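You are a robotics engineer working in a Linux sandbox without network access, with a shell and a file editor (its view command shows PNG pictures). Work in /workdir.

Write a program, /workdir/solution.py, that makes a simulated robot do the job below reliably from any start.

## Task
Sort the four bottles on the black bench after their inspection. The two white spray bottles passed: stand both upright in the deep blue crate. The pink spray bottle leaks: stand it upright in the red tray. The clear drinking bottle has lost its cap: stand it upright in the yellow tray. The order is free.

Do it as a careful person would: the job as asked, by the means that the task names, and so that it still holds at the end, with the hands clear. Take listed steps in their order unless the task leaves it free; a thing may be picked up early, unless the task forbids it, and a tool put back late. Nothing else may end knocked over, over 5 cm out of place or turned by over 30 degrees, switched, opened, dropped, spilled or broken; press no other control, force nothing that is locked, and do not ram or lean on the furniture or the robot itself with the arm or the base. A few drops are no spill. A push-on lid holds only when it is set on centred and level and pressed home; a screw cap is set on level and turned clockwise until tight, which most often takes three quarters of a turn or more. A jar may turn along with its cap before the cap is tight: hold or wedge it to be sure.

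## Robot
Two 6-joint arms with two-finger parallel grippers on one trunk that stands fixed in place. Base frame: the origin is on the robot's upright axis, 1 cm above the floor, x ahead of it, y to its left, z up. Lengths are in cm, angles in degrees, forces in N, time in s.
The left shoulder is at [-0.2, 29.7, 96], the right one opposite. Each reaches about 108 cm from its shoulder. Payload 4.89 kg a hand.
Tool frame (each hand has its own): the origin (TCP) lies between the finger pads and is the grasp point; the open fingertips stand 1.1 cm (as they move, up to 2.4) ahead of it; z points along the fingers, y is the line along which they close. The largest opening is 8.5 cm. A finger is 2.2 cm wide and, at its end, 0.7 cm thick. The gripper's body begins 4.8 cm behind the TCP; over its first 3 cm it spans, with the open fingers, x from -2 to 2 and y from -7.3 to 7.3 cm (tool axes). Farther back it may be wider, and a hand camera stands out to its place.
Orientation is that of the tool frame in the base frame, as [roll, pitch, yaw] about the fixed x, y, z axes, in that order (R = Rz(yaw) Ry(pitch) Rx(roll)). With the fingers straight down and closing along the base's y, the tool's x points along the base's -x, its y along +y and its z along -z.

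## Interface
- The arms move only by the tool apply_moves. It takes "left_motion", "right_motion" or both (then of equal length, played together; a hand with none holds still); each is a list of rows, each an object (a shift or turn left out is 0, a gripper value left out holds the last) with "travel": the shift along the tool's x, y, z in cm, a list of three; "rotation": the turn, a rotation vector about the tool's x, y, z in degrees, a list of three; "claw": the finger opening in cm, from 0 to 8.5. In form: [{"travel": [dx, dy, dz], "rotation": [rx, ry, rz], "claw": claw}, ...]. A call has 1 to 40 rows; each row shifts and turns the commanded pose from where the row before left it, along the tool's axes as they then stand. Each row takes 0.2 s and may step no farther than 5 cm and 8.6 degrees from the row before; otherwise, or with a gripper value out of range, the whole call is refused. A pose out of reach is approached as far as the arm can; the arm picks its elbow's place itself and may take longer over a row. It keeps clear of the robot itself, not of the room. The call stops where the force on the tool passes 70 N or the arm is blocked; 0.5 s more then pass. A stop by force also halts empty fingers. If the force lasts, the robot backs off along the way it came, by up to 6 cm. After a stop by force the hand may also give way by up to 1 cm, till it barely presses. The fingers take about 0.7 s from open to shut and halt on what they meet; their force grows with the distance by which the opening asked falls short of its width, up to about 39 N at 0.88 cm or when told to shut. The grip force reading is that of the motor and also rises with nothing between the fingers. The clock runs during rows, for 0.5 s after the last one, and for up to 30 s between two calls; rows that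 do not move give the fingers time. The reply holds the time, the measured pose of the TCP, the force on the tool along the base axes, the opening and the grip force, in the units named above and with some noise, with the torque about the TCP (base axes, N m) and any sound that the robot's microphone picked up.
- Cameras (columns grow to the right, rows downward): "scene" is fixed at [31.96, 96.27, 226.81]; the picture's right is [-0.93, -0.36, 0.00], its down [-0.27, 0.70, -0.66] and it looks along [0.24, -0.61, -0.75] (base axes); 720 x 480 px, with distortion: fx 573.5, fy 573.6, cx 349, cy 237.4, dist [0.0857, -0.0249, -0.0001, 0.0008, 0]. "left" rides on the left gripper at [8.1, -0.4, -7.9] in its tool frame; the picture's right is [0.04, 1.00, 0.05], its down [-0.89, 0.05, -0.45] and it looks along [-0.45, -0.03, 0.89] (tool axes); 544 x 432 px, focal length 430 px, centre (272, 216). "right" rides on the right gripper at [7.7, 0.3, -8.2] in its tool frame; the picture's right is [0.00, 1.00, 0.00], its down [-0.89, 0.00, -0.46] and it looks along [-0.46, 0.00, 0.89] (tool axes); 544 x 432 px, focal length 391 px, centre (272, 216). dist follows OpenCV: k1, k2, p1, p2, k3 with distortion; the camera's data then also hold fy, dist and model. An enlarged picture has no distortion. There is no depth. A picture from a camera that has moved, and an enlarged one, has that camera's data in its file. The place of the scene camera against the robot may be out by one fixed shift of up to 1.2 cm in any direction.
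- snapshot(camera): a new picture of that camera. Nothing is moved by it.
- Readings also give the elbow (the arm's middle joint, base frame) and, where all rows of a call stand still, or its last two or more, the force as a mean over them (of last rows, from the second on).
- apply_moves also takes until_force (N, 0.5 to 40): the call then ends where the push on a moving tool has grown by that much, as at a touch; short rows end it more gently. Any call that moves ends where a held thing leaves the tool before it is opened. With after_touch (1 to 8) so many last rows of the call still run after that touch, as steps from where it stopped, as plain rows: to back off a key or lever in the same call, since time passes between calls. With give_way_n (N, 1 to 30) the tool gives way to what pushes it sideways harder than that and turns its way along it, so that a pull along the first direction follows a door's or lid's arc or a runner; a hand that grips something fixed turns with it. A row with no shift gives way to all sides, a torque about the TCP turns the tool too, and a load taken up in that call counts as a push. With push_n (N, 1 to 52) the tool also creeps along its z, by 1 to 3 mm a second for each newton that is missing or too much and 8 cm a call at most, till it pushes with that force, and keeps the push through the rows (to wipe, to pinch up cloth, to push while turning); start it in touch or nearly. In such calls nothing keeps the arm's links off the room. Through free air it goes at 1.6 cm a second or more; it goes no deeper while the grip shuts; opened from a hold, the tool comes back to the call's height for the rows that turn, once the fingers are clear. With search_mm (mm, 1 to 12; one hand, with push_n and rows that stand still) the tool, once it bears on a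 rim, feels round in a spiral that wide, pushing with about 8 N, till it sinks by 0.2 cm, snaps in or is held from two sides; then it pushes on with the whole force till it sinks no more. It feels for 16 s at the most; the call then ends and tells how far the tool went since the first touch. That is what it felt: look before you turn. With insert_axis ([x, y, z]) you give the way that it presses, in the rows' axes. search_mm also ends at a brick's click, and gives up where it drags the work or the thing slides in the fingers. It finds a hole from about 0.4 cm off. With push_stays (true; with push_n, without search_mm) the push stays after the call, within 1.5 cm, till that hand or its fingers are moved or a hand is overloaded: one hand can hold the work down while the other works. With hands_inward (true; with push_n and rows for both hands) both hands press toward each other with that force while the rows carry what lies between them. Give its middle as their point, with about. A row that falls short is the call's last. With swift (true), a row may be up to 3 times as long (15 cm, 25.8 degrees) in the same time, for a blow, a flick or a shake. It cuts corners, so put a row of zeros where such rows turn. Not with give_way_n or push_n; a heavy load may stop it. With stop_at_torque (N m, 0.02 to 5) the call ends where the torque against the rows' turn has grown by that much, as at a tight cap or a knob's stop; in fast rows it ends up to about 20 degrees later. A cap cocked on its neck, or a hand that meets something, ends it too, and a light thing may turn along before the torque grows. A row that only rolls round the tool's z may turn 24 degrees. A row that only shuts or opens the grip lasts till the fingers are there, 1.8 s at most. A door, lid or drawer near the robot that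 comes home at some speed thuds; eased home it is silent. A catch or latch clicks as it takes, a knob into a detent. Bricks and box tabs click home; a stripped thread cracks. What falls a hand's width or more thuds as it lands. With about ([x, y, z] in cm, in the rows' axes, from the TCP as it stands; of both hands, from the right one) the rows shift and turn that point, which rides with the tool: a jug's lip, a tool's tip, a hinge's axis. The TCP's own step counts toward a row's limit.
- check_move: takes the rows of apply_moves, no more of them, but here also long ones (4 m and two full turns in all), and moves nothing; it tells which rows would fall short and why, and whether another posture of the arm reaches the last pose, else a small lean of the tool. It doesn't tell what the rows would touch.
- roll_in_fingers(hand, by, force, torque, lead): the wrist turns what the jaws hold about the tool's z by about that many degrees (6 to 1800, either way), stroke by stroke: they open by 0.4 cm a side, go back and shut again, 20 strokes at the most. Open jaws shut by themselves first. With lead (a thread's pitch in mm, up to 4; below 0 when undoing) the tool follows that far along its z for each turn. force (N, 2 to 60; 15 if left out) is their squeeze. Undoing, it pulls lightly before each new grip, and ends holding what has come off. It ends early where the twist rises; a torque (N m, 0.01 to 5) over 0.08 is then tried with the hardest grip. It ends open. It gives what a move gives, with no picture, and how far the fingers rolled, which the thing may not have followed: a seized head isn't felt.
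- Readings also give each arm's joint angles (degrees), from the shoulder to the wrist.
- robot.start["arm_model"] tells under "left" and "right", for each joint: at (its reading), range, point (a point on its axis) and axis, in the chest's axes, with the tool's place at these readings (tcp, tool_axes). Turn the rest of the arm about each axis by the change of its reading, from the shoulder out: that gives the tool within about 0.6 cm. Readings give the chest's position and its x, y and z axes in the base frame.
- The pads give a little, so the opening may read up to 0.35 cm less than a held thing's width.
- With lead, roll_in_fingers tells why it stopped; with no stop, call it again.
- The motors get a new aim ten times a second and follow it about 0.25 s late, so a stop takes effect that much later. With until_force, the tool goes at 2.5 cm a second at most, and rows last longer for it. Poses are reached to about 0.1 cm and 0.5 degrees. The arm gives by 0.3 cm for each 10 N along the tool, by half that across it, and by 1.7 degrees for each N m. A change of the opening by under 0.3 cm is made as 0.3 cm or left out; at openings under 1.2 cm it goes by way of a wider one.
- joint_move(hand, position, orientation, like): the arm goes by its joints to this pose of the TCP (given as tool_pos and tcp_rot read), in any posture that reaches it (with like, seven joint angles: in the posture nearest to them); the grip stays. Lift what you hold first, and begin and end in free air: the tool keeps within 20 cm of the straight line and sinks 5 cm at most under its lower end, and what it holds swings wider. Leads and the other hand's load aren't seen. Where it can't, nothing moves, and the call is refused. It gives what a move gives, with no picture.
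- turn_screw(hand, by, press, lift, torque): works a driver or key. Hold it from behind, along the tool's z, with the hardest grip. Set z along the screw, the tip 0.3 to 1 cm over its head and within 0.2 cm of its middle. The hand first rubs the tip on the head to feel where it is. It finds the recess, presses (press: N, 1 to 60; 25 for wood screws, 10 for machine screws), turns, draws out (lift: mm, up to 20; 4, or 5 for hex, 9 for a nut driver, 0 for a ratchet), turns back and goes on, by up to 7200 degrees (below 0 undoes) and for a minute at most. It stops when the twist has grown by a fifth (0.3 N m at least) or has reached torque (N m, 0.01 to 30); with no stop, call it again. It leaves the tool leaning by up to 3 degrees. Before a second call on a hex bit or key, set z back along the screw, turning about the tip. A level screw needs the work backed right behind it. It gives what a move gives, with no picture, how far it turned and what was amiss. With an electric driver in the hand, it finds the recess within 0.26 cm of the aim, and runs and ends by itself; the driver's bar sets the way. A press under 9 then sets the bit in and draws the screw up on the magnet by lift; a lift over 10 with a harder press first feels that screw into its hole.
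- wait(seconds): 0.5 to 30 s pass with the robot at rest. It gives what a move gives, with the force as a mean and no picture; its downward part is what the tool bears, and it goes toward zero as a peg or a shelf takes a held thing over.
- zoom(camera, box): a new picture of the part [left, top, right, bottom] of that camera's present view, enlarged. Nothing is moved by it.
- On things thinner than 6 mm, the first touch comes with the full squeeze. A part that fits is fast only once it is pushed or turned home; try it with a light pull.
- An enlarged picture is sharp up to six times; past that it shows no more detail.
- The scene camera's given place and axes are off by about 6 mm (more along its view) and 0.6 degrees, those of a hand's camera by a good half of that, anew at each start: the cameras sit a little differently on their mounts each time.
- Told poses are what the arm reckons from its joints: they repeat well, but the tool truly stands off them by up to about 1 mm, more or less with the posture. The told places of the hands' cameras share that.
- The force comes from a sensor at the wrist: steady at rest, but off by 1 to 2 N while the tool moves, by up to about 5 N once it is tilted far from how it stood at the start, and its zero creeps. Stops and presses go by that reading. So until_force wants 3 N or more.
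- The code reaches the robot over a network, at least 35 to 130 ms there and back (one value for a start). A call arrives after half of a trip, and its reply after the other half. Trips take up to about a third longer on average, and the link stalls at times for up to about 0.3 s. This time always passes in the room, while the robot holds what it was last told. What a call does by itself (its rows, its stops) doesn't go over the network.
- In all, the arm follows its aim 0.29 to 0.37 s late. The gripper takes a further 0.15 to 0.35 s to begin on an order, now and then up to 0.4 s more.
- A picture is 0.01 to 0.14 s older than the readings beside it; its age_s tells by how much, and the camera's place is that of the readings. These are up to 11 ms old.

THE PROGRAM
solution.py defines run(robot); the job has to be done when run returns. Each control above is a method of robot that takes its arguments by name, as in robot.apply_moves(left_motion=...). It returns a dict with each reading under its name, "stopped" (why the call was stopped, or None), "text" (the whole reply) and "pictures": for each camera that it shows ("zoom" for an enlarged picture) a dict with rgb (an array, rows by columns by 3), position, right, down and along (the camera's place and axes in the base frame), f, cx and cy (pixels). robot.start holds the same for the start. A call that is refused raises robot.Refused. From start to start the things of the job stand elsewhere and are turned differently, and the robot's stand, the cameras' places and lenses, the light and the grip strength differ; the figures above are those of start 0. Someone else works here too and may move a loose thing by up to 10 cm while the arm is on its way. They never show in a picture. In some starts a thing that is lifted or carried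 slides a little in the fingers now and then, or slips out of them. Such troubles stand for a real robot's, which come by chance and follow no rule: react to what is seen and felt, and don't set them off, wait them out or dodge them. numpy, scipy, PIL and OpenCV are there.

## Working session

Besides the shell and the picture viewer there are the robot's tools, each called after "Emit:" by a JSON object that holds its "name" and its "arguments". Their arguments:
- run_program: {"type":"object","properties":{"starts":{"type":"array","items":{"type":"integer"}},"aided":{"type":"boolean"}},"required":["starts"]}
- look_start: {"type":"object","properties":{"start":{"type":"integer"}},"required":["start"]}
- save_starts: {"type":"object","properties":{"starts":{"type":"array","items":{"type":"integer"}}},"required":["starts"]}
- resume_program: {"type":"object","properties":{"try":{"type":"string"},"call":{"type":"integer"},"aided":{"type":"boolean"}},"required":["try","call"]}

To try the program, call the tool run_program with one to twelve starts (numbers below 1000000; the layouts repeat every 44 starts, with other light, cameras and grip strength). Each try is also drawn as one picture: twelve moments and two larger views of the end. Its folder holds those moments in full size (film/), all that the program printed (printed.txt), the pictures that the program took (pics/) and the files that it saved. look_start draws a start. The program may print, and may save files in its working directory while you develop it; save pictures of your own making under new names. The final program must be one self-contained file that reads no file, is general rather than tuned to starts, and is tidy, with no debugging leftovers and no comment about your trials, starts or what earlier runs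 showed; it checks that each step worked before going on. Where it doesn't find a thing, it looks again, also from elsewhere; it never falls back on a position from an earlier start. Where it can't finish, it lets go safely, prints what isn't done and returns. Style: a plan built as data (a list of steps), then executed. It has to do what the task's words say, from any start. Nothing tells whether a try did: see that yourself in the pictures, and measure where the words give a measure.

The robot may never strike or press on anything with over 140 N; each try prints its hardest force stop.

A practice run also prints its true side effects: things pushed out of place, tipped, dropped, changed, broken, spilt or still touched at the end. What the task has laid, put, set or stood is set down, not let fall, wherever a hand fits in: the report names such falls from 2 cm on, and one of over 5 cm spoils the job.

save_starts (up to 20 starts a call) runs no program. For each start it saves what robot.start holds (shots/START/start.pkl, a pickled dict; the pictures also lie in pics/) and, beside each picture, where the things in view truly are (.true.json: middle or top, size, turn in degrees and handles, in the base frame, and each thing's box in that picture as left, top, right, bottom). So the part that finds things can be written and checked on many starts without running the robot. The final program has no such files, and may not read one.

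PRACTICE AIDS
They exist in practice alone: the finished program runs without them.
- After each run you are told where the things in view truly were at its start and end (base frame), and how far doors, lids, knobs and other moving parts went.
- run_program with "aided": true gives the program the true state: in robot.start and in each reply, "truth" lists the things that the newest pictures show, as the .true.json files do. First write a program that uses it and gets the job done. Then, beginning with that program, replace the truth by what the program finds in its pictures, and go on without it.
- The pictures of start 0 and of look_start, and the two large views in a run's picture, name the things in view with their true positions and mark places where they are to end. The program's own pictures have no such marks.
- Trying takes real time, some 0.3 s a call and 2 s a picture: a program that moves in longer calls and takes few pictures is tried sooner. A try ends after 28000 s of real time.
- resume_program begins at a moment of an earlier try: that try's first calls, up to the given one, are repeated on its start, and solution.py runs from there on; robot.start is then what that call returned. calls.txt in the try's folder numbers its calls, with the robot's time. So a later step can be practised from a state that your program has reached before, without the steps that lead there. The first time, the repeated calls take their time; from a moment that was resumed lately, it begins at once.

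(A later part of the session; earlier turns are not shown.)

Emit:
{"name": "run_program", "arguments": {"starts": [4,5,8,13], "aided": true}}

```text
start 4: the program ran to its end; ended at 169 s after 131 calls; force stops 0; side effects: none; picture: runs/005_start4/film.png
truly, at the start (base frame, cm): spray bottle middle [82.2, -42.1, 111.0], turned -132.0 degrees; parts tray middle [94.1, -18.7, 100.3], turned 30.0 degrees; spray bottle middle [73.5, -1.7, 111.0], turned 15.0 degrees; grey tote middle [79.8, 37.1, 106.2], turned -3.0 degrees; spray bottle middle [51.5, -11.5, 111.0], turned 107.0 degrees; water bottle middle [94.4, 3.4, 108.2], turned -128.0 degrees; parts tray middle [68.1, 10.6, 100.3], turned 16.0 degrees; third spray bottle trigger middle [52.6, -15.0, 120.1], turned to -0.0 degrees (shut 0.0, open 20.0); second spray bottle trigger middle [69.9, -2.6, 120.1], turned to -0.0 degrees (shut 0.0, open 20.0)
truly, at the end (base frame, cm): spray bottle middle [94.4, -18.5, 111.4], turned -165.0 degrees; parts tray middle [94.1, -18.7, 100.3], turned 30.0 degrees; spray bottle middle [73.0, 42.4, 111.4], turned 0.0 degrees; grey tote middle [79.8, 37.1, 106.2], turned -3.0 degrees; spray bottle middle [87.3, 36.9, 111.4], turned -179.0 degrees; water bottle middle [66.5, 10.6, 108.6], turned -126.0 degrees; parts tray middle [68.1, 10.6, 100.3], turned 16.0 degrees; second spray bottle trigger middle [69.3, 42.4, 120.5], turned to -0.0 degrees (shut 0.0, open 20.0); tool holder middle [61.2, -44.5, 105.2], turned -111.0 degrees
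truly, parts that move: third spray bottle trigger turns from 0 (shut) to 20 (open) degrees: -0 at the start, -0 to -0 on the way, -0 at the end; second spray bottle trigger turns from 0 (shut) to 20 (open) degrees: -0 at the start, -0 to -0 on the way, -0 at the end; spray bottle trigger turns from 0 (shut) to 20 (open) degrees: -0 at the start, -0 to -0 on the way, -0 at the end
white spray bottle with the teal collar left 45.0 0 blue crate
   standoff 50.1 off [ 7.1 -0.  -7.1] tilt 0 h 0.0 gap 7.06 g 0.1 Fz 2.0
   half 52.1 off [ 3.5 -0.1 -3.6] tilt 0 h 0.0 gap 7.06 g 0.0 Fz 2.5
   at 54.2 off [-0.  0.  0.] tilt 0 h 0.0 gap 7.06 g 0.1 Fz 3.2
   lifted 58.3 off [0.  0.1 0.1] tilt 0 h 5.0 gap 2.41 g 26.8 Fz -5.5
   over 65.4 off [ 0.1  0.1 -0. ] tilt 0 h 21.2 gap 2.41 g 27.2 Fz -7.1
   down 71.6 off [0.2 0.1 0. ] tilt 1 h 0.4 gap 2.41 g 27.1 Fz -4.2
   left 75.5 off [ 7.4  0.1 -7. ] tilt 0 h 0.4 gap 6.08 g 0.1 Fz 0.5
clear drinking bottle left 45.0 98 yellow tray
   standoff 80.6 off [ 7.1  0.2 -7.2] tilt 0 h 0.0 gap 7.09 g 0.0 Fz 2.0
   half 82.6 off [ 3.5 -0.1 -3.6] tilt 0 h 0.0 gap 7.09 g 0.0 Fz 1.8
   at 84.7 off [-0.  0.  0.] tilt 0 h 0.0 gap 7.09 g 0.0 Fz 1.6
   lifted 88.7 off [-0.1  0.3 -0.3] tilt 2 h 4.6 gap 2.74 g 26.9 Fz -3.7
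   over 93.0 off [-0.1  0.2 -0.2] tilt 1 h 9.3 gap 2.74 g 26.9 Fz -3.9
   down 97.8 off [-0.1  0.3 -0.3] tilt 2 h 0.4 gap 2.74 g 26.5 Fz -1.5
   MOVED left clear drinking bottle [66.3 10.4 97.9] [66.5 10.6 97.9] 0 tilt 0
   left 101.7 off [ 7.1  0.6 -7.4] tilt 0 h 0.4 gap 6.01 g 0.0 Fz 1.7
pink spray bottle right 45.0 0 red tray
   standoff 110.1 off [ 7.1 -0.  -7.1] tilt 0 h 0.0 gap 7.06 g 0.0 Fz -0.6
   half 112.2 off [ 3.6  0.  -3.6] tilt 0 h 0.0 gap 6.98 g 0.0 Fz -0.4
   at 114.2 off [-0.   0.1  0.1] tilt 0 h 0.0 gap 6.98 g 0.1 Fz -0.6
   lifted 118.2 off [-0.  0.  0.] tilt 0 h 5.0 gap 2.41 g 27.0 Fz -9.5
   over 123.1 off [ 0.1 -0.   0.1] tilt 1 h 9.6 gap 2.41 g 26.8 Fz -7.6
   down 128.0 off [0. 0. 0.] tilt 0 h 0.4 gap 2.41 g 26.7 Fz -5.1
   left 131.7 off [ 7.1  0.1 -7.1] tilt 0 h 0.4 gap 6.08 g 0.1 Fz -0.2
white spray bottle with the orange collar left 55.0 -180 blue crate
   standoff 141.6 off [ 5.8  0.  -8.2] tilt 0 h 0.0 gap 6.98 g 0.1 Fz 0.0
   half 143.6 off [ 2.9  0.1 -4.1] tilt 0 h 0.0 gap 6.98 g 0.1 Fz -0.1
   at 145.7 off [ 0.  -0.1  0. ] tilt 0 h 0.0 gap 6.98 g 0.1 Fz -0.1
   lifted 149.9 off [-0.  0.  0.] tilt 0 h 5.0 gap 2.41 g 26.6 Fz -8.4
   over 158.4 off [ 0.   0.1 -0. ] tilt 0 h 21.0 gap 2.41 g 27.0 Fz -7.2
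   down 164.6 off [-0.   0.1 -0. ] tilt 0 h 0.4 gap 2.41 g 26.7 Fz -5.6
   left 168.5 off [ 5.8  0.1 -8.2] tilt 0 h 0.4 gap 6.08 g 0.1 Fz 0.5
sorted [True, True, True, True]

start 5: the program ran to its end; ended at 162 s after 132 calls; force stops 0; side effects: none; picture: runs/005_start5/film.png
truly, at the start (base frame, cm): spray bottle middle [76.3, -3.4, 111.2], turned -122.0 degrees; parts tray middle [89.7, -33.8, 100.5], turned 82.0 degrees; spray bottle middle [64.3, -12.6, 111.2], turned 94.0 degrees; grey tote middle [75.0, 38.2, 107.2], turned 11.0 degrees; spray bottle middle [53.5, -19.1, 111.2], turned 57.0 degrees; water bottle middle [95.1, 6.7, 108.4], turned 105.0 degrees; parts tray middle [61.3, 9.9, 100.5], turned -4.0 degrees; third spray bottle trigger middle [51.5, -22.2, 120.2], turned to -0.0 degrees (shut 0.0, open 20.0); second spray bottle trigger middle [64.6, -16.2, 120.2], turned to -0.0 degrees (shut 0.0, open 20.0)
truly, at the end (base frame, cm): spray bottle middle [90.3, -31.6, 111.6], turned -135.0 degrees; parts tray middle [89.7, -33.8, 100.5], turned 82.0 degrees; spray bottle middle [69.7, 36.9, 111.6], turned 165.0 degrees; grey tote middle [75.0, 38.2, 107.2], turned 11.0 degrees; spray bottle middle [83.3, 43.3, 111.6], turned 150.0 degrees; water bottle middle [61.4, 9.7, 108.8], turned 105.0 degrees; parts tray middle [61.3, 9.9, 100.5], turned -4.0 degrees; second spray bottle trigger middle [73.2, 36.0, 120.7], turned to -0.0 degrees (shut 0.0, open 20.0); third spray bottle trigger middle [86.5, 41.4, 120.7], turned to -0.0 degrees (shut 0.0, open 20.0)
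truly, parts that move: third spray bottle trigger turns from 0 (shut) to 20 (open) degrees: -0 at the start, -0 to -0 on the way, -0 at the end; second spray bottle trigger turns from 0 (shut) to 20 (open) degrees: -0 at the start, -0 to -0 on the way, -0 at the end; spray bottle trigger turns from 0 (shut) to 20 (open) degrees: -0 at the start, -0 to -0 on the way, -0 at the end
clear drinking bottle left 45.0 -135 yellow tray
   standoff 48.6 off [ 7.1  0.2 -7.1] tilt 0 h 0.0 gap 7.04 g 0.1 Fz 2.7
   half 50.4 off [ 3.5  0.  -3.6] tilt 0 h 0.0 gap 7.04 g 0.0 Fz 2.8
   at 52.2 off [0.1 0.  0. ] tilt 0 h 0.0 gap 7.04 g 0.1 Fz 2.0
   lifted 55.9 off [ 0.1 -0.1  0. ] tilt 1 h 5.0 gap 3.04 g 23.9 Fz -2.9
   over 60.2 off [ 0.1 -0.2 -0.4] tilt 0 h 9.0 gap 2.81 g 23.9 Fz -2.6
   down 64.6 off [ 0.1 -0.1 -0.4] tilt 0 h 0.4 gap 2.81 g 23.9 Fz -0.7
   left 68.3 off [ 7.2 -0.2 -7.5] tilt 0 h 0.4 gap 6.05 g 0.1 Fz 2.8
white spray bottle with the orange collar left 55.0 0 blue crate
   standoff 72.4 off [ 5.8 -0.1 -8.3] tilt 0 h 0.0 gap 7.04 g 0.0 Fz 1.2
   half 74.2 off [ 2.9  0.  -4.1] tilt 0 h 0.0 gap 7.04 g 0.0 Fz 1.3
   at 76.1 off [-0. -0.  0.] tilt 0 h 0.0 gap 7.04 g 0.0 Fz 2.0
   lifted 79.8 off [ 0.1 -0.1  0. ] tilt 1 h 5.0 gap 2.39 g 23.8 Fz -6.5
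   over 87.5 off [ 0.1 -0.2 -0.1] tilt 1 h 22.8 gap 2.39 g 23.8 Fz -5.9
   down 93.5 off [ 0.1 -0.  -0.1] tilt 1 h 0.4 gap 2.39 g 23.5 Fz -4.3
   MOVED left white spray bottle with the orange collar [69.1 37.  98.1] [69.4 37.  98.1] 0 tilt 0
   left 97.0 off [ 6.2 -0.  -8.3] tilt 0 h 0.4 gap 5.96 g 0.1 Fz 2.0
pink spray bottle right 45.0 0 red tray
   standoff 104.6 off [ 7.1  0.  -7. ] tilt 0 h 0.0 gap 7.04 g 0.1 Fz 1.7
   half 106.4 off [ 3.5  0.1 -3.6] tilt 0 h 0.0 gap 6.99 g 0.1 Fz 1.9
   at 108.3 off [ 0.  -0.1 -0. ] tilt 0 h 0.0 gap 6.99 g 0.0 Fz 2.3
   lifted 112.1 off [ 0.1 -0.1 -0. ] tilt 0 h 4.9 gap 2.39 g 23.4 Fz -6.0
   over 116.6 off [-0.  -0.2 -0.6] tilt 0 h 9.0 gap 2.39 g 23.8 Fz -5.7
   down 120.9 off [ 0.1 -0.1 -0.7] tilt 1 h 0.4 gap 2.39 g 23.9 Fz -4.0
   left 124.4 off [ 7.2 -0.1 -7.8] tilt 0 h 0.4 gap 6.07 g 0.1 Fz 1.8
white spray bottle with the teal collar left 36.0 0 blue crate
   standoff 134.3 off [ 8.1 -0.1 -5.9] tilt 0 h 0.0 gap 7.08 g 0.1 Fz -0.6
   half 136.2 off [ 4.1  0.1 -3. ] tilt 0 h 0.0 gap 7.08 g 0.0 Fz -0.6
   at 138.0 off [ 0.1 -0.  -0.1] tilt 0 h 0.0 gap 7.08 g 0.0 Fz -0.5
   lifted 141.9 off [ 0.2 -0.  -0.1] tilt 0 h 4.9 gap 2.39 g 23.7 Fz -8.5
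   over 152.4 off [ 0.1 -0.1 -0.7] tilt 1 h 22.6 gap 2.39 g 24.0 Fz -4.5
   down 157.9 off [ 0.2 -0.2 -1.2] tilt 1 h 0.4 gap 2.39 g 23.6 Fz -3.2
   left 161.4 off [ 8.5 -0.2 -7.1] tilt 0 h 0.4 gap 6.07 g 0.0 Fz 3.5
sorted [True, True, True, True]

start 8: the program ran to its end; ended at 153 s after 131 calls; force stops 0; side effects: none; picture: runs/005_start8/film.png
truly, at the start (base frame, cm): spray bottle middle [63.9, -46.9, 112.1], turned 151.0 degrees; parts tray middle [89.8, -50.7, 101.3], turned -46.0 degrees; spray bottle middle [49.4, -37.5, 112.1], turned 128.0 degrees; grey tote middle [74.0, 33.1, 107.3], turned 10.0 degrees; spray bottle middle [73.3, -0.8, 112.1], turned -18.0 degrees; water bottle middle [64.8, -15.1, 109.2], turned 130.0 degrees; parts tray middle [55.8, 1.1, 101.3], turned -8.0 degrees; second spray bottle trigger middle [51.7, -40.4, 121.1], turned to -0.0 degrees (shut 0.0, open 20.0)
truly, at the end (base frame, cm): spray bottle middle [90.0, -50.8, 112.5], turned 135.0 degrees; parts tray middle [89.8, -50.7, 101.3], turned -46.0 degrees; spray bottle middle [67.8, 31.7, 112.5], turned 165.0 degrees; grey tote middle [74.0, 33.1, 107.3], turned 10.0 degrees; spray bottle middle [79.5, 39.1, 112.5], turned -30.0 degrees; water bottle middle [54.1, 1.5, 109.6], turned 124.0 degrees; parts tray middle [55.8, 1.1, 101.3], turned -8.0 degrees; third spray bottle trigger middle [76.3, 40.9, 121.5], turned to -0.0 degrees (shut 0.0, open 20.0); second spray bottle trigger middle [71.4, 30.7, 121.5], turned to -0.0 degrees (shut 0.0, open 20.0); tool holder middle [50.9, -53.5, 106.2], turned -63.0 degrees; tool holder middle [53.8, -62.3, 106.4], turned -139.0 degrees
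truly, parts that move: second spray bottle trigger turns from 0 (shut) to 20 (open) degrees: -0 at the start, -0 to -0 on the way, -0 at the end; spray bottle trigger turns from 0 (shut) to 20 (open) degrees: -0 at the start, -0 to -0 on the way, -0 at the end; third spray bottle trigger turns from 0 (shut) to 20 (open) degrees: -0 at the start, -0 to -0 on the way, -0 at the end
clear drinking bottle left 55.0 -175 yellow tray
   standoff 47.8 off [ 5.8  0.1 -8.1] tilt 0 h 0.0 gap 7.05 g 0.2 Fz 2.4
   half 49.6 off [ 2.9 -0.1 -4.1] tilt 0 h 0.0 gap 7.05 g 0.0 Fz 2.0
   at 51.3 off [-0.1  0.   0. ] tilt 0 h 0.0 gap 7.05 g 0.1 Fz 2.2
   lifted 55.0 off [-0.   0.1 -0.5] tilt 1 h 4.3 gap 2.67 g 38.0 Fz -4.1
   over 59.0 off [-0.   0.1 -0.6] tilt 1 h 9.0 gap 2.67 g 37.6 Fz -3.3
   down 63.3 off [ 0.   0.1 -0.5] tilt 1 h 0.4 gap 2.67 g 37.8 Fz -1.4
   left 66.7 off [ 5.9  0.4 -8.7] tilt 0 h 0.4 gap 6.03 g 0.0 Fz 1.7
white spray bottle with the orange collar left 45.0 0 blue crate
   standoff 70.9 off [ 7.   0.  -7.1] tilt 0 h 0.0 gap 7.05 g 0.0 Fz 2.8
   half 72.7 off [ 3.6 -0.  -3.5] tilt 0 h 0.0 gap 7.05 g 0.0 Fz 2.4
   at 74.4 off [-0. -0.  0.] tilt 0 h 0.0 gap 7.05 g 0.1 Fz 2.9
   lifted 78.0 off [ 0.  -0.1 -0.1] tilt 1 h 4.9 gap 2.41 g 37.9 Fz -5.8
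   over 85.9 off [ 0.1 -0.1 -0.1] tilt 1 h 21.5 gap 2.41 g 37.7 Fz -5.6
   down 91.6 off [ 0.1 -0.  -0.1] tilt 1 h 0.3 gap 2.41 g 37.8 Fz -3.6
   left 95.0 off [ 7.3 -0.1 -7.1] tilt 0 h 0.4 gap 6.09 g 0.1 Fz 2.1
pink spray bottle right 45.0 0 red tray
   standoff 101.4 off [ 7.   0.  -7.1] tilt 0 h 0.0 gap 7.05 g 0.1 Fz 0.2
   half 103.2 off [ 3.5  0.  -3.6] tilt 0 h 0.0 gap 7.05 g 0.1 Fz 0.0
   at 104.9 off [-0.  0.  0.] tilt 0 h 0.0 gap 7.05 g 0.1 Fz 0.1
   lifted 108.5 off [-0.   0.1  0. ] tilt 0 h 5.0 gap 2.41 g 38.1 Fz -8.4
   over 112.4 off [-0.1  0.  -0. ] tilt 0 h 9.4 gap 2.41 g 37.5 Fz -7.8
   down 116.9 off [-0.1  0.1  0. ] tilt 0 h 0.4 gap 2.41 g 37.9 Fz -5.1
   left 120.3 off [ 7.   0.1 -7.1] tilt 0 h 0.4 gap 6.09 g 0.1 Fz -0.6
white spray bottle with the teal collar left 45.0 -180 blue crate
   standoff 128.8 off [ 7.1  0.1 -7.1] tilt 0 h 0.0 gap 7.08 g 0.1 Fz 2.6
   half 130.6 off [ 3.6 -0.  -3.6] tilt 0 h 0.0 gap 7.08 g 0.0 Fz 3.1
   at 132.3 off [-0.  -0.1 -0. ] tilt 0 h 0.0 gap 7.08 g 0.1 Fz 2.7
   lifted 136.3 off [-0.1 -0.1 -0. ] tilt 0 h 4.9 gap 2.41 g 38.0 Fz -6.2
   over 143.4 off [-0.1  0.  -0. ] tilt 0 h 21.6 gap 2.41 g 37.5 Fz -5.1
   down 149.1 off [-0. -0. -0.] tilt 0 h 0.4 gap 2.41 g 37.8 Fz -3.9
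   left 152.5 off [ 7.  -0.  -7.1] tilt 0 h 0.4 gap 6.09 g 0.1 Fz 2.4
sorted [True, True, True, True]

start 13: the program ran to its end; ended at 168 s after 148 calls; force stops 0; side effects: none; picture: runs/005_start13/film.png
truly, at the start (base frame, cm): spray bottle middle [45.9, 36.0, 110.6], turned -67.0 degrees; parts tray middle [39.7, 54.4, 99.9], turned 58.0 degrees; spray bottle middle [81.3, 38.1, 110.6], turned 27.0 degrees; grey tote middle [43.4, 95.9, 105.9], turned 123.0 degrees; spray bottle middle [63.2, 39.0, 110.6], turned -109.0 degrees; water bottle middle [75.8, 82.0, 107.8], turned 72.0 degrees; parts tray middle [97.7, 29.9, 99.9], turned 25.0 degrees; spray bottle trigger middle [44.4, 39.3, 119.6], turned to -0.0 degrees (shut 0.0, open 20.0); third spray bottle trigger middle [64.4, 42.5, 119.6], turned to -0.0 degrees (shut 0.0, open 20.0)
truly, at the end (base frame, cm): spray bottle middle [39.6, 54.4, 111.0], turned 60.0 degrees; parts tray middle [39.7, 54.4, 99.9], turned 58.0 degrees; spray bottle middle [47.4, 89.5, 111.0], turned 45.0 degrees; grey tote middle [43.4, 95.9, 105.9], turned 123.0 degrees; spray bottle middle [39.2, 102.7, 111.0], turned -135.0 degrees; water bottle middle [95.8, 29.0, 108.2], turned -9.0 degrees; parts tray middle [97.7, 29.9, 99.9], turned 25.0 degrees; spray bottle trigger middle [37.7, 51.2, 120.0], turned to -0.0 degrees (shut 0.0, open 20.0); second spray bottle trigger middle [44.8, 86.9, 120.0], turned to -0.0 degrees (shut 0.0, open 20.0)
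truly, parts that move: spray bottle trigger turns from 0 (shut) to 20 (open) degrees: -0 at the start, -0 to -0 on the way, -0 at the end; third spray bottle trigger turns from 0 (shut) to 20 (open) degrees: -0 at the start, -0 to -0 on the way, -0 at the end; second spray bottle trigger turns from 0 (shut) to 20 (open) degrees: -0 at the start, -0 to -0 on the way, -0 at the end
p 7.04 g 0.1 Fz 1.2
   lifted 53.6 off [0.2 0.  0. ] tilt 1 h 5.0 gap 2.4 g 38.3 Fz -8.2
   over 60.0 off [ 0.3  0.1 -0.7] tilt 1 h 20.7 gap 2.4 g 38.5 Fz -8.3
   down 65.5 off [ 0.2  0.1 -0.7] tilt 0 h 0.4 gap 2.4 g 38.0 Fz -5.2
   left 69.0 off [ 6.   0.2 -8.8] tilt 0 h 0.4 gap 6.05 g 0.0 Fz -0.7
white spray bottle with the teal collar left 55.0 0 blue crate
   standoff 74.2 off [ 5.7  0.1 -8.1] tilt 0 h 0.0 gap 7.04 g 0.0 Fz -0.9
   half 76.0 off [ 2.8 -0.  -4.1] tilt 0 h 0.0 gap 7.04 g 0.1 Fz -1.2
   at 77.9 off [-0.  0.  0.] tilt 0 h 0.0 gap 7.04 g 0.0 Fz -1.5
   lifted 81.8 off [-0.   0.1 -0. ] tilt 0 h 5.0 gap 2.4 g 39.5 Fz -9.7
   over 89.5 off [-0.1  0.   0. ] tilt 0 h 21.5 gap 2.4 g 38.8 Fz -8.1
   down 95.3 off [0.  0.1 0. ] tilt 1 h 0.4 gap 2.4 g 38.9 Fz -5.0
   left 98.7 off [ 5.7  0.2 -8.3] tilt 0 h 0.4 gap 6.08 g 0.0 Fz -0.3
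clear drinking bottle left 36.0 -27 yellow tray
   standoff 103.9 off [ 8.2  0.  -5.9] tilt 0 h 0.0 gap 7.07 g 0.0 Fz -0.9
   half 105.8 off [ 4.  0. -3.] tilt 0 h 0.0 gap 7.07 g 0.0 Fz -0.6
   at 107.6 off [ 0. -0.  0.] tilt 0 h 0.0 gap 7.07 g 0.1 Fz 0.3
   lifted 111.3 off [-0.2 -0.  -0.4] tilt 1 h 4.5 gap 2.69 g 38.7 Fz -6.3
   over 117.5 off [-0.3 -0.  -0.6] tilt 0 h 8.8 gap 2.64 g 39.5 Fz -1.6
   down 121.8 off [-0.2 -0.  -0.6] tilt 1 h 0.4 gap 2.64 g 38.3 Fz 0.5
   left 125.4 off [ 8.  -0.1 -6.4] tilt 0 h 0.4 gap 6.08 g 0.1 Fz 3.1
pink spray bottle left 55.0 -180 red tray
   standoff 129.9 off [ 5.8 -0.1 -8.3] tilt 0 h 0.0 gap 7.07 g 0.0 Fz 2.6
   half 131.8 off [ 2.9  0.1 -4.1] tilt 0 h 0.0 gap 7.07 g 0.0 Fz 2.9
   at 133.6 off [-0. -0.  0.] tilt 0 h 0.0 gap 7.07 g 0.1 Fz 2.4
   !! 137.2 ['stopped in row 5 (left hand): the held thing left the tool; the commanded pose is now the measured one']
   trouble 137.2 off [ 0.1 -0.1 -5. ] tilt 0 h 0.0 gap 0.0 g 22.4 Fz 2.5
   trouble2 139.9 off [ 0.1 -0.1 -5. ] tilt 0 h 0.0 gap 0.0 g 23.3 Fz 2.2
SETBACK stopped
pink spray bottle left 55.0 -180 red tray
   standoff 145.6 off [ 5.7 -0.  -8.3] tilt 0 h 0.0 gap 7.07 g 0.0 Fz 1.9
   half 147.5 off [ 2.9  0.  -4. ] tilt 0 h 0.0 gap 7.07 g 0.0 Fz 2.8
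   at 149.3 off [ 0.   0.1 -0. ] tilt 0 h 0.0 gap 7.07 g 0.0 Fz 3.4
   lifted 153.3 off [ 0.  -0.  -0.1] tilt 0 h 4.9 gap 2.4 g 38.6 Fz -5.8
   over 160.2 off [ 0.  -0.1 -0.7] tilt 1 h 8.8 gap 2.4 g 38.5 Fz -9.1
   down 164.5 off [ 0.1  0.1 -0.7] tilt 0 h 0.4 gap 2.4 g 38.8 Fz -7.4
   left 168.2 off [ 6.  -0.  -8.9] tilt 0 h 0.4 gap 6.05 g 0.2 Fz -1.6
sorted [True, True, True, True]
```

```bash
cd /workdir; cat > dev/quiet.py <<'E'
import builtins
def print(*a, **k):
    with open('detail.txt', 'a') as f: builtins.print(*a, file=f)
E
cat dev/{p0_head,p1_motion,p3_plan,truth,aided1,quiet}.py > solution.py
```

```text
(no output)
```

Emit:
{"name": "run_program", "arguments": {"starts": [0,2,3,6,7,9,11,12,14,17,21,24], "aided": true}}

```text
start 0: the program ran to its end; ended at 193 s after 155 calls; force stops 0; side effects: none; picture: runs/006_start0/film.png
truly, at the start (base frame, cm): spray bottle middle [77.3, -6.4, 110.5], turned -26.0 degrees; parts tray middle [95.3, -33.6, 99.8], turned 173.0 degrees; spray bottle middle [53.9, -0.6, 110.5], turned -136.0 degrees; grey tote middle [81.3, 38.1, 105.5], turned -11.0 degrees; spray bottle middle [76.2, -47.8, 110.5], turned -17.0 degrees; water bottle middle [90.8, -7.5, 107.7], turned 56.0 degrees; parts tray middle [50.9, 31.6, 99.8], turned 90.0 degrees; second spray bottle trigger middle [56.5, 2.0, 119.5], turned to -0.0 degrees (shut 0.0, open 20.0); spray bottle trigger middle [74.0, -4.8, 119.5], turned to -0.0 degrees (shut 0.0, open 20.0)
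truly, at the end (base frame, cm): spray bottle middle [95.0, -33.5, 110.9], turned 0.0 degrees; parts tray middle [95.3, -33.6, 99.8], turned 173.0 degrees; spray bottle middle [86.8, 32.5, 110.9], turned 180.0 degrees; grey tote middle [81.3, 38.1, 105.5], turned -11.0 degrees; spray bottle middle [74.7, 39.4, 110.9], turned 0.0 degrees; water bottle middle [51.0, 29.5, 108.1], turned 104.0 degrees; parts tray middle [50.9, 31.6, 99.8], turned 90.0 degrees; third spray bottle trigger middle [71.1, 39.4, 119.9], turned to -0.0 degrees (shut 0.0, open 20.0); second spray bottle trigger middle [90.4, 32.5, 119.9], turned to -0.0 degrees (shut 0.0, open 20.0); tool holder middle [57.9, -50.6, 104.9], turned -121.0 degrees; tool holder middle [58.8, -59.3, 105.1], turned -100.0 degrees
truly, parts that move: second spray bottle trigger turns from 0 (shut) to 20 (open) degrees: -0 at the start, -0 to -0 on the way, -0 at the end; spray bottle trigger turns from 0 (shut) to 20 (open) degrees: -0 at the start, -0 to -0 on the way, -0 at the end; third spray bottle trigger turns from 0 (shut) to 20 (open) degrees: -0 at the start, -0 to -0 on the way, -0 at the end

start 2: the program ran to its end; ended at 203 s after 157 calls; force stops 0; side effects: none; picture: runs/006_start2/film.png
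truly, at the start (base frame, cm): spray bottle middle [73.1, -29.4, 111.9], turned -104.0 degrees; parts tray middle [76.4, -48.4, 101.1], turned 166.0 degrees; spray bottle middle [62.4, -30.6, 111.9], turned 99.0 degrees; grey tote middle [85.8, 22.0, 106.9], turned 4.0 degrees; spray bottle middle [91.9, -7.8, 111.9], turned 32.0 degrees; water bottle middle [102.9, -21.8, 109.0], turned -146.0 degrees; parts tray middle [50.8, -2.0, 101.1], turned -51.0 degrees; second spray bottle trigger middle [63.0, -34.2, 120.9], turned to -0.0 degrees (shut 0.0, open 20.0)
truly, at the end (base frame, cm): spray bottle middle [76.7, -48.7, 112.3], turned 165.0 degrees; parts tray middle [76.4, -48.4, 101.1], turned 166.0 degrees; spray bottle middle [79.7, 21.4, 112.3], turned 150.0 degrees; grey tote middle [85.8, 22.0, 106.9], turned 4.0 degrees; spray bottle middle [92.2, 26.8, 112.3], turned 150.0 degrees; water bottle middle [49.4, -0.4, 109.4], turned -103.0 degrees; parts tray middle [50.8, -2.0, 101.1], turned -51.0 degrees; second spray bottle trigger middle [82.9, 19.5, 121.3], turned to -0.0 degrees (shut 0.0, open 20.0); third spray bottle trigger middle [95.4, 24.9, 121.3], turned to -0.0 degrees (shut 0.0, open 20.0); spray bottle trigger middle [80.2, -49.7, 121.3], turned to -0.0 degrees (shut 0.0, open 20.0)
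truly, parts that move: second spray bottle trigger turns from 0 (shut) to 20 (open) degrees: -0 at the start, -0 to -0 on the way, -0 at the end; spray bottle trigger turns from 0 (shut) to 20 (open) degrees: -0 at the start, -0 to -0 on the way, -0 at the end; third spray bottle trigger turns from 0 (shut) to 20 (open) degrees: -0 at the start, -0 to -0 on the way, -0 at the end

start 3: the program ran to its end; ended at 172 s after 132 calls; force stops 0; side effects: none; picture: runs/006_start3/film.png
truly, at the start (base frame, cm): spray bottle middle [74.8, -8.5, 111.6], turned 9.0 degrees; parts tray middle [63.8, 12.6, 100.8], turned 154.0 degrees; spray bottle middle [44.0, -11.1, 111.6], turned -78.0 degrees; grey tote middle [88.4, 34.2, 106.6], turned 169.0 degrees; spray bottle middle [47.1, -22.7, 111.6], turned -41.0 degrees; water bottle middle [92.2, -2.4, 108.7], turned 144.0 degrees; parts tray middle [81.5, -42.0, 100.8], turned 69.0 degrees; third spray bottle trigger middle [44.3, -20.3, 120.6], turned to -0.0 degrees (shut 0.0, open 20.0); second spray bottle trigger middle [43.2, -7.5, 120.6], turned to -0.0 degrees (shut 0.0, open 20.0); spray bottle trigger middle [71.2, -9.1, 120.6], turned to -0.0 degrees (shut 0.0, open 20.0)
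truly, at the end (base frame, cm): spray bottle middle [63.7, 12.6, 112.0], turned -31.0 degrees; parts tray middle [63.8, 12.6, 100.8], turned 154.0 degrees; spray bottle middle [80.2, 30.5, 111.9], turned 15.0 degrees; grey tote middle [88.4, 34.2, 106.6], turned 169.0 degrees; spray bottle middle [79.2, 41.5, 111.9], turned 15.0 degrees; water bottle middle [81.7, -42.2, 109.1], turned 96.0 degrees; parts tray middle [81.5, -42.0, 100.8], turned 69.0 degrees; second spray bottle trigger middle [76.7, 29.6, 121.0], turned to -0.0 degrees (shut 0.0, open 20.0); third spray bottle trigger middle [75.6, 40.6, 121.0], turned to -0.0 degrees (shut 0.0, open 20.0); tool holder middle [49.5, -53.5, 105.9], turned -116.0 degrees; tool holder middle [48.7, -42.4, 105.7], turned -117.0 degrees; tool holder middle [56.1, -62.7, 106.1], turned -91.0 degrees; tool holder middle [50.8, -71.0, 106.3], turned -81.0 degrees
truly, parts that move: third spray bottle trigger turns from 0 (shut) to 20 (open) degrees: -0 at the start, -0 to -0 on the way, -0 at the end; second spray bottle trigger turns from 0 (shut) to 20 (open) degrees: -0 at the start, -0 to -0 on the way, -0 at the end; spray bottle trigger turns from 0 (shut) to 20 (open) degrees: -0 at the start, -0 to -0 on the way, -0 at the end

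start 6: the program ran to its end; ended at 245 s after 184 calls; force stops 0; side effects: none; picture: runs/006_start6/film.png
truly, at the start (base frame, cm): spray bottle middle [44.4, -14.7, 110.8], turned 30.0 degrees; parts tray middle [91.8, -10.5, 100.1], turned -148.0 degrees; spray bottle middle [61.7, -36.4, 110.8], turned 83.0 degrees; grey tote middle [75.9, 37.8, 106.8], turned -4.0 degrees; spray bottle middle [73.4, -3.1, 110.8], turned 52.0 degrees; water bottle middle [94.6, 9.3, 108.0], turned 119.0 degrees; parts tray middle [57.3, 14.7, 100.1], turned -3.0 degrees; spray bottle trigger middle [41.3, -16.5, 119.8], turned to -0.0 degrees (shut 0.0, open 20.0); tool holder middle [47.1, -35.4, 105.0], turned -139.0 degrees; third spray bottle trigger middle [71.2, -6.0, 119.8], turned to -0.0 degrees (shut 0.0, open 20.0)
truly, at the end (base frame, cm): spray bottle middle [91.5, -10.5, 111.2], turned 30.0 degrees; parts tray middle [91.8, -10.5, 100.1], turned -148.0 degrees; spray bottle middle [81.9, 32.7, 111.2], turned 0.0 degrees; grey tote middle [75.9, 37.8, 106.8], turned -4.0 degrees; spray bottle middle [69.6, 38.2, 111.2], turned -180.0 degrees; water bottle middle [55.4, 14.7, 108.4], turned 104.0 degrees; parts tray middle [57.3, 14.7, 100.1], turned -3.0 degrees; second spray bottle trigger middle [78.3, 32.7, 120.3], turned to -0.0 degrees (shut 0.0, open 20.0); third spray bottle trigger middle [73.3, 38.2, 120.3], turned to -0.0 degrees (shut 0.0, open 20.0); tool holder middle [42.7, -52.7, 105.4], turned -138.0 degrees; tool holder middle [40.5, -66.3, 105.6], turned -89.0 degrees; tool holder middle [51.9, -49.8, 105.2], turned -144.0 degrees; tool holder middle [47.1, -35.4, 105.0], turned -139.0 degrees; tool holder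 middle [50.8, -72.4, 105.8], turned -92.0 degrees
truly, parts that move: spray bottle trigger turns from 0 (shut) to 20 (open) degrees: -0 at the start, -0 to -0 on the way, -0 at the end; third spray bottle trigger turns from 0 (shut) to 20 (open) degrees: -0 at the start, -0 to -0 on the way, -0 at the end; second spray bottle trigger turns from 0 (shut) to 20 (open) degrees: -0 at the start, -0 to -0 on the way, -0 at the end

start 7: the program ran to its end; ended at 117 s after 104 calls; force stops 0; side effects: none; picture: runs/006_start7/film.png
truly, at the start (base frame, cm): spray bottle middle [79.2, 44.4, 111.9], turned 140.0 degrees; parts tray middle [105.0, 51.8, 101.2], turned -151.0 degrees; spray bottle middle [83.4, 9.4, 111.9], turned -93.0 degrees; grey tote middle [47.6, 68.1, 107.3], turned 56.0 degrees; spray bottle middle [67.6, 25.2, 111.9], turned 20.0 degrees; water bottle middle [86.6, 70.2, 109.1], turned -101.0 degrees; parts tray middle [61.1, 40.3, 101.2], turned -142.0 degrees; third spray bottle trigger middle [64.2, 24.0, 120.9], turned to -0.0 degrees (shut 0.0, open 20.0)
truly, at the end (base frame, cm): spray bottle middle [103.6, 50.8, 112.3], turned 180.0 degrees; parts tray middle [105.0, 51.8, 101.2], turned -151.0 degrees; spray bottle middle [83.4, 9.4, 111.9], turned -93.0 degrees; grey tote middle [47.6, 68.1, 107.3], turned 56.0 degrees; spray bottle middle [51.5, 73.7, 112.3], turned 30.0 degrees; water bottle middle [62.7, 41.4, 109.5], turned -133.0 degrees; parts tray middle [61.1, 40.3, 101.2], turned -142.0 degrees; third spray bottle trigger middle [48.3, 71.8, 121.3], turned to -0.0 degrees (shut 0.0, open 20.0)
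truly, parts that move: third spray bottle trigger turns from 0 (shut) to 20 (open) degrees: -0 at the start, -0 to -0 on the way, -0 at the end; spray bottle trigger turns from 0 (shut) to 20 (open) degrees: -0 at the start, -0 to -0 on the way, -0 at the end; second spray bottle trigger turns from 0 (shut) to 20 (open) degrees: -0 at the start, -0 to -0 on the way, -0 at the end

start 9: the program ran to its end; ended at 182 s after 166 calls; force stops 0; side effects: spray cleaner tipped; spray tipped; tote s16 was pushed out of place; spray cleaner was dropped, not set down; spray was dropped, not set down; spray bottle was let fall 13 cm into its place; picture: runs/006_start9/film.png
truly, at the start (base frame, cm): spray bottle middle [47.0, -26.7, 111.7], turned 137.0 degrees; parts tray middle [64.5, 5.6, 101.0], turned 104.0 degrees; spray bottle middle [80.3, 8.3, 111.7], turned 125.0 degrees; grey tote middle [76.9, 35.7, 107.4], turned -4.0 degrees; spray bottle middle [53.3, -19.4, 111.7], turned -161.0 degrees; water bottle middle [97.1, -2.3, 108.9], turned -113.0 degrees; parts tray middle [72.3, -40.3, 101.0], turned 90.0 degrees; spray bottle trigger middle [49.7, -29.2, 120.7], turned to -0.0 degrees (shut 0.0, open 20.0); third spray bottle trigger middle [56.7, -18.2, 120.7], turned to -0.0 degrees (shut 0.0, open 20.0)
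truly, at the end (base frame, cm): spray bottle middle [57.5, 9.3, 112.1], turned 105.0 degrees; parts tray middle [57.2, 9.6, 101.0], turned 108.0 degrees; spray bottle middle [89.6, -8.5, 103.5], turned -161.0 degrees; grey tote middle [76.9, 36.2, 107.4], turned -5.0 degrees; spray bottle middle [72.7, 1.5, 101.0], turned -168.0 degrees; water bottle middle [97.1, -2.3, 108.9], turned -113.0 degrees; parts tray middle [72.3, -40.3, 101.0], turned 90.0 degrees; tool holder middle [52.0, -55.1, 106.1], turned -62.0 degrees; tool holder middle [53.4, -72.1, 106.5], turned -78.0 degrees; tool holder middle [56.4, -38.8, 105.9], turned -68.0 degrees; tool holder middle [60.5, -64.3, 106.3], turned -51.0 degrees
truly, parts that move: spray bottle trigger turns from 0 (shut) to 20 (open) degrees: -0 at the start, -0 to -0 on the way, -0 at the end; third spray bottle trigger turns from 0 (shut) to 20 (open) degrees: -0 at the start, -0 to -0 on the way, -0 at the end; second spray bottle trigger turns from 0 (shut) to 20 (open) degrees: -0 at the start, -0 to -0 on the way, -0 at the end

start 11: the program ran to its end; ended at 170 s after 133 calls; force stops 0; side effects: none; picture: runs/006_start11/film.png
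truly, at the start (base frame, cm): spray bottle middle [46.3, -19.5, 111.2], turned 168.0 degrees; parts tray middle [52.5, -1.7, 100.5], turned -81.0 degrees; spray bottle middle [78.3, -19.9, 111.2], turned 100.0 degrees; grey tote middle [85.4, 37.5, 106.1], turned -8.0 degrees; spray bottle middle [51.6, -38.7, 111.2], turned -64.0 degrees; water bottle middle [89.0, 5.8, 108.4], turned 80.0 degrees; parts tray middle [80.5, -40.5, 100.5], turned 145.0 degrees; spray bottle trigger middle [49.9, -20.2, 120.2], turned to -0.0 degrees (shut 0.0, open 20.0); third spray bottle trigger middle [50.0, -35.4, 120.2], turned to -0.0 degrees (shut 0.0, open 20.0)
truly, at the end (base frame, cm): spray bottle middle [52.5, -1.5, 111.6], turned -90.0 degrees; parts tray middle [52.5, -1.7, 100.5], turned -81.0 degrees; spray bottle middle [92.3, 36.5, 111.6], turned -180.0 degrees; grey tote middle [85.4, 37.5, 106.1], turned -8.0 degrees; spray bottle middle [79.3, 42.8, 111.6], turned 1.0 degrees; water bottle middle [79.0, -39.6, 108.8], turned 108.0 degrees; parts tray middle [80.5, -40.5, 100.5], turned 145.0 degrees; third spray bottle trigger middle [75.6, 42.8, 120.6], turned to -0.0 degrees (shut 0.0, open 20.0); second spray bottle trigger middle [96.0, 36.5, 120.6], turned to -0.0 degrees (shut 0.0, open 20.0); tool holder middle [54.9, -53.7, 105.6], turned -53.0 degrees; tool holder middle [63.6, -47.4, 105.4], turned -119.0 degrees; tool holder middle [64.0, -61.9, 105.8], turned -123.0 degrees
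truly, parts that move: spray bottle trigger turns from 0 (shut) to 20 (open) degrees: -0 at the start, -0 to -0 on the way, -0 at the end; third spray bottle trigger turns from 0 (shut) to 20 (open) degrees: -0 at the start, -0 to -0 on the way, -0 at the end; second spray bottle trigger turns from 0 (shut) to 20 (open) degrees: -0 at the start, -0 to -0 on the way, -0 at the end

start 12: the program ran to its end; ended at 242 s after 184 calls; force stops 0; side effects: none; picture: runs/006_start12/film.png
truly, at the start (base frame, cm): spray bottle middle [71.4, -14.6, 111.5], turned -164.0 degrees; parts tray middle [95.5, -53.6, 100.8], turned -99.0 degrees; spray bottle middle [59.1, -40.8, 111.5], turned -89.0 degrees; grey tote middle [85.7, 34.5, 106.9], turned -88.0 degrees; spray bottle middle [50.0, -49.5, 111.5], turned 7.0 degrees; water bottle middle [83.3, -3.8, 108.7], turned -86.0 degrees; parts tray middle [54.4, -16.5, 100.8], turned -91.0 degrees; third spray bottle trigger middle [46.4, -50.0, 120.6], turned to -0.0 degrees (shut 0.0, open 20.0); second spray bottle trigger middle [59.1, -37.2, 120.6], turned to -0.0 degrees (shut 0.0, open 20.0); spray bottle trigger middle [74.9, -13.6, 120.6], turned to -0.0 degrees (shut 0.0, open 20.0)
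truly, at the end (base frame, cm): spray bottle middle [96.1, -51.6, 111.9], turned -165.0 degrees; parts tray middle [95.5, -53.6, 100.8], turned -99.0 degrees; spray bottle middle [85.8, 27.3, 111.9], turned -15.0 degrees; grey tote middle [85.7, 34.5, 106.9], turned -88.0 degrees; spray bottle middle [85.1, 41.8, 111.9], turned 0.0 degrees; water bottle middle [54.7, -14.7, 109.1], turned -88.0 degrees; parts tray middle [54.4, -16.5, 100.8], turned -91.0 degrees; spray bottle trigger middle [99.6, -50.6, 121.0], turned to -0.0 degrees (shut 0.0, open 20.0)
truly, parts that move: third spray bottle trigger turns from 0 (shut) to 20 (open) degrees: -0 at the start, -0 to -0 on the way, -0 at the end; second spray bottle trigger turns from 0 (shut) to 20 (open) degrees: -0 at the start, -0 to -0 on the way, -0 at the end; spray bottle trigger turns from 0 (shut) to 20 (open) degrees: -0 at the start, -0 to -0 on the way, -0 at the end

start 14: the program ran to its end; ended at 167 s after 132 calls; force stops 0; side effects: none; picture: runs/006_start14/film.png
truly, at the start (base frame, cm): spray bottle middle [65.5, 4.1, 111.3], turned -139.0 degrees; parts tray middle [99.2, -38.2, 100.5], turned -34.0 degrees; spray bottle middle [50.4, -5.6, 111.3], turned 51.0 degrees; grey tote middle [61.9, 55.2, 107.1], turned 64.0 degrees; spray bottle middle [75.4, -20.3, 111.3], turned -21.0 degrees; water bottle middle [96.5, -4.3, 108.4], turned -131.0 degrees; parts tray middle [54.5, 20.5, 100.5], turned 19.0 degrees; second spray bottle trigger middle [48.1, -8.4, 120.3], turned to -0.0 degrees (shut 0.0, open 20.0); spray bottle trigger middle [68.3, 6.5, 120.3], turned to -0.0 degrees (shut 0.0, open 20.0); third spray bottle trigger middle [72.0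, -18.9, 120.3], turned to -0.0 degrees (shut 0.0, open 20.0); tool holder middle [51.8, -33.5, 105.4], turned -118.0 degrees
truly, at the end (base frame, cm): spray bottle middle [99.7, -38.4, 111.7], turned 165.0 degrees; parts tray middle [99.2, -38.2, 100.5], turned -34.0 degrees; spray bottle middle [59.0, 48.7, 111.7], turned 165.0 degrees; grey tote middle [61.9, 55.2, 107.1], turned 64.0 degrees; spray bottle middle [64.6, 61.4, 111.7], turned 15.0 degrees; water bottle middle [56.3, 21.5, 108.8], turned -115.0 degrees; parts tray middle [54.5, 20.5, 100.5], turned 19.0 degrees; third spray bottle trigger middle [61.1, 60.5, 120.7], turned to -0.0 degrees (shut 0.0, open 20.0); second spray bottle trigger middle [62.6, 47.7, 120.7], turned to -0.0 degrees (shut 0.0, open 20.0)
truly, parts that move: second spray bottle trigger turns from 0 (shut) to 20 (open) degrees: -0 at the start, -0 to -0 on the way, -0 at the end; spray bottle trigger turns from 0 (shut) to 20 (open) degrees: -0 at the start, -0 to -0 on the way, -0 at the end; third spray bottle trigger turns from 0 (shut) to 20 (open) degrees: -0 at the start, -0 to -0 on the way, -0 at the end

start 17: the program ran to its end; ended at 163 s after 131 calls; force stops 0; side effects: none; picture: runs/006_start17/film.png
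truly, at the start (base frame, cm): spray bottle middle [54.8, -13.4, 112.5], turned -109.0 degrees; parts tray middle [95.8, -22.7, 101.7], turned -100.0 degrees; spray bottle middle [68.8, -46.1, 112.5], turned 94.0 degrees; grey tote middle [91.0, 27.6, 107.6], turned -176.0 degrees; spray bottle middle [69.7, 3.0, 112.5], turned -159.0 degrees; water bottle middle [67.6, -9.6, 109.6], turned 96.0 degrees; parts tray middle [53.1, 8.0, 101.7], turned -6.0 degrees; spray bottle trigger middle [56.0, -9.9, 121.5], turned to -0.0 degrees (shut 0.0, open 20.0); third spray bottle trigger middle [73.1, 4.3, 121.5], turned to -0.0 degrees (shut 0.0, open 20.0)
truly, at the end (base frame, cm): spray bottle middle [95.8, -24.6, 112.9], turned -135.0 degrees; parts tray middle [95.8, -22.7, 101.7], turned -100.0 degrees; spray bottle middle [83.5, 27.1, 112.9], turned 165.0 degrees; grey tote middle [91.0, 27.6, 107.6], turned -176.0 degrees; spray bottle middle [69.7, 3.0, 112.5], turned -159.0 degrees; water bottle middle [54.8, 7.4, 110.0], turned 50.0 degrees; parts tray middle [53.1, 8.0, 101.7], turned -6.0 degrees; spray bottle trigger middle [98.4, -22.0, 121.9], turned to -0.0 degrees (shut 0.0, open 20.0); third spray bottle trigger middle [73.1, 4.3, 121.5], turned to -0.0 degrees (shut 0.0, open 20.0)
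truly, parts that move: spray bottle trigger turns from 0 (shut) to 20 (open) degrees: -0 at the start, -0 to -0 on the way, -0 at the end; third spray bottle trigger turns from 0 (shut) to 20 (open) degrees: -0 at the start, -0 to -0 on the way, -0 at the end; second spray bottle trigger turns from 0 (shut) to 20 (open) degrees: -0 at the start, -0 to -0 on the way, -0 at the end

start 21: the program ran to its end; ended at 195 s after 157 calls; force stops 0; side effects: none; picture: runs/006_start21/film.png
truly, at the start (base frame, cm): spray bottle middle [60.3, -16.2, 111.0], turned -166.0 degrees; parts tray middle [54.9, 2.0, 100.2], turned -6.0 degrees; spray bottle middle [62.2, -45.6, 111.0], turned 101.0 degrees; grey tote middle [53.1, 37.1, 106.2], turned 83.0 degrees; spray bottle middle [73.1, 1.3, 111.0], turned 13.0 degrees; water bottle middle [75.0, -25.1, 108.1], turned -25.0 degrees; parts tray middle [85.1, -61.3, 100.2], turned -52.0 degrees; spray bottle trigger middle [63.9, -15.4, 120.0], turned to -0.0 degrees (shut 0.0, open 20.0); tool holder middle [48.9, -52.9, 105.1], turned -67.0 degrees; third spray bottle trigger middle [69.6, 0.5, 120.0], turned to -0.0 degrees (shut 0.0, open 20.0); tool holder middle [49.5, -62.6, 105.3], turned -139.0 degrees
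truly, at the end (base frame, cm): spray bottle middle [55.4, 2.0, 111.4], turned 180.0 degrees; parts tray middle [54.9, 2.0, 100.2], turned -6.0 degrees; spray bottle middle [54.2, 43.6, 111.4], turned -180.0 degrees; grey tote middle [53.1, 37.1, 106.2], turned 83.0 degrees; spray bottle middle [52.0, 30.4, 111.4], turned -15.0 degrees; water bottle middle [83.7, -59.9, 108.5], turned -45.0 degrees; parts tray middle [85.1, -61.3, 100.2], turned -52.0 degrees; second spray bottle trigger middle [57.8, 43.6, 120.4], turned to -0.0 degrees (shut 0.0, open 20.0); third spray bottle trigger middle [48.5, 31.4, 120.4], turned to -0.0 degrees (shut 0.0, open 20.0); tool holder middle [48.9, -52.9, 105.1], turned -67.0 degrees; tool holder middle [49.5, -62.6, 105.3], turned -139.0 degrees; tool holder middle [55.9, -72.9, 105.5], turned -127.0 degrees; spray bottle trigger middle [59.1, 2.0, 120.4], turned to -0.0 degrees (shut 0.0, open 20.0)
truly, parts that move: spray bottle trigger turns from 0 (shut) to 20 (open) degrees: -0 at the start, -0 to -0 on the way, -0 at the end; third spray bottle trigger turns from 0 (shut) to 20 (open) degrees: -0 at the start, -0 to -0 on the way, -0 at the end; second spray bottle trigger turns from 0 (shut) to 20 (open) degrees: -0 at the start, -0 to -0 on the way, -0 at the end

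start 24: the program ran to its end; ended at 216 s after 182 calls; force stops 0; side effects: none; picture: runs/006_start24/film.png
truly, at the start (base frame, cm): spray bottle middle [69.0, -29.4, 111.7], turned 171.0 degrees; parts tray middle [93.7, -43.8, 101.0], turned -80.0 degrees; spray bottle middle [69.0, -41.3, 111.7], turned -130.0 degrees; grey tote middle [81.2, 10.4, 107.8], turned -2.0 degrees; spray bottle middle [59.6, -60.0, 111.7], turned 6.0 degrees; water bottle middle [99.1, -19.6, 108.9], turned 134.0 degrees; parts tray middle [49.2, -9.7, 101.0], turned -87.0 degrees; third spray bottle trigger middle [56.0, -60.4, 120.7], turned to -0.0 degrees (shut 0.0, open 20.0); second spray bottle trigger middle [71.3, -38.4, 120.7], turned to -0.0 degrees (shut 0.0, open 20.0); spray bottle trigger middle [72.7, -29.9, 120.7], turned to -0.0 degrees (shut 0.0, open 20.0)
truly, at the end (base frame, cm): spray bottle middle [93.8, -44.0, 112.1], turned 136.0 degrees; parts tray middle [93.6, -43.8, 101.0], turned -80.0 degrees; spray bottle middle [75.0, 10.5, 112.1], turned 150.0 degrees; grey tote middle [81.2, 10.4, 107.8], turned -2.0 degrees; spray bottle middle [90.3, 14.5, 112.1], turned -15.0 degrees; water bottle middle [49.2, -11.8, 109.3], turned 149.0 degrees; parts tray middle [49.2, -9.7, 101.0], turned -87.0 degrees; third spray bottle trigger middle [86.8, 15.5, 121.2], turned to -0.0 degrees (shut 0.0, open 20.0); second spray bottle trigger middle [78.2, 8.7, 121.2], turned to -0.0 degrees (shut 0.0, open 20.0)
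truly, parts that move: third spray bottle trigger turns from 0 (shut) to 20 (open) degrees: -0 at the start, -0 to -0 on the way, -0 at the end; second spray bottle trigger turns from 0 (shut) to 20 (open) degrees: -0 at the start, -0 to -0 on the way, -0 at the end; spray bottle trigger turns from 0 (shut) to 20 (open) degrees: -0 at the start, -0 to -0 on the way, -0 at the end
```

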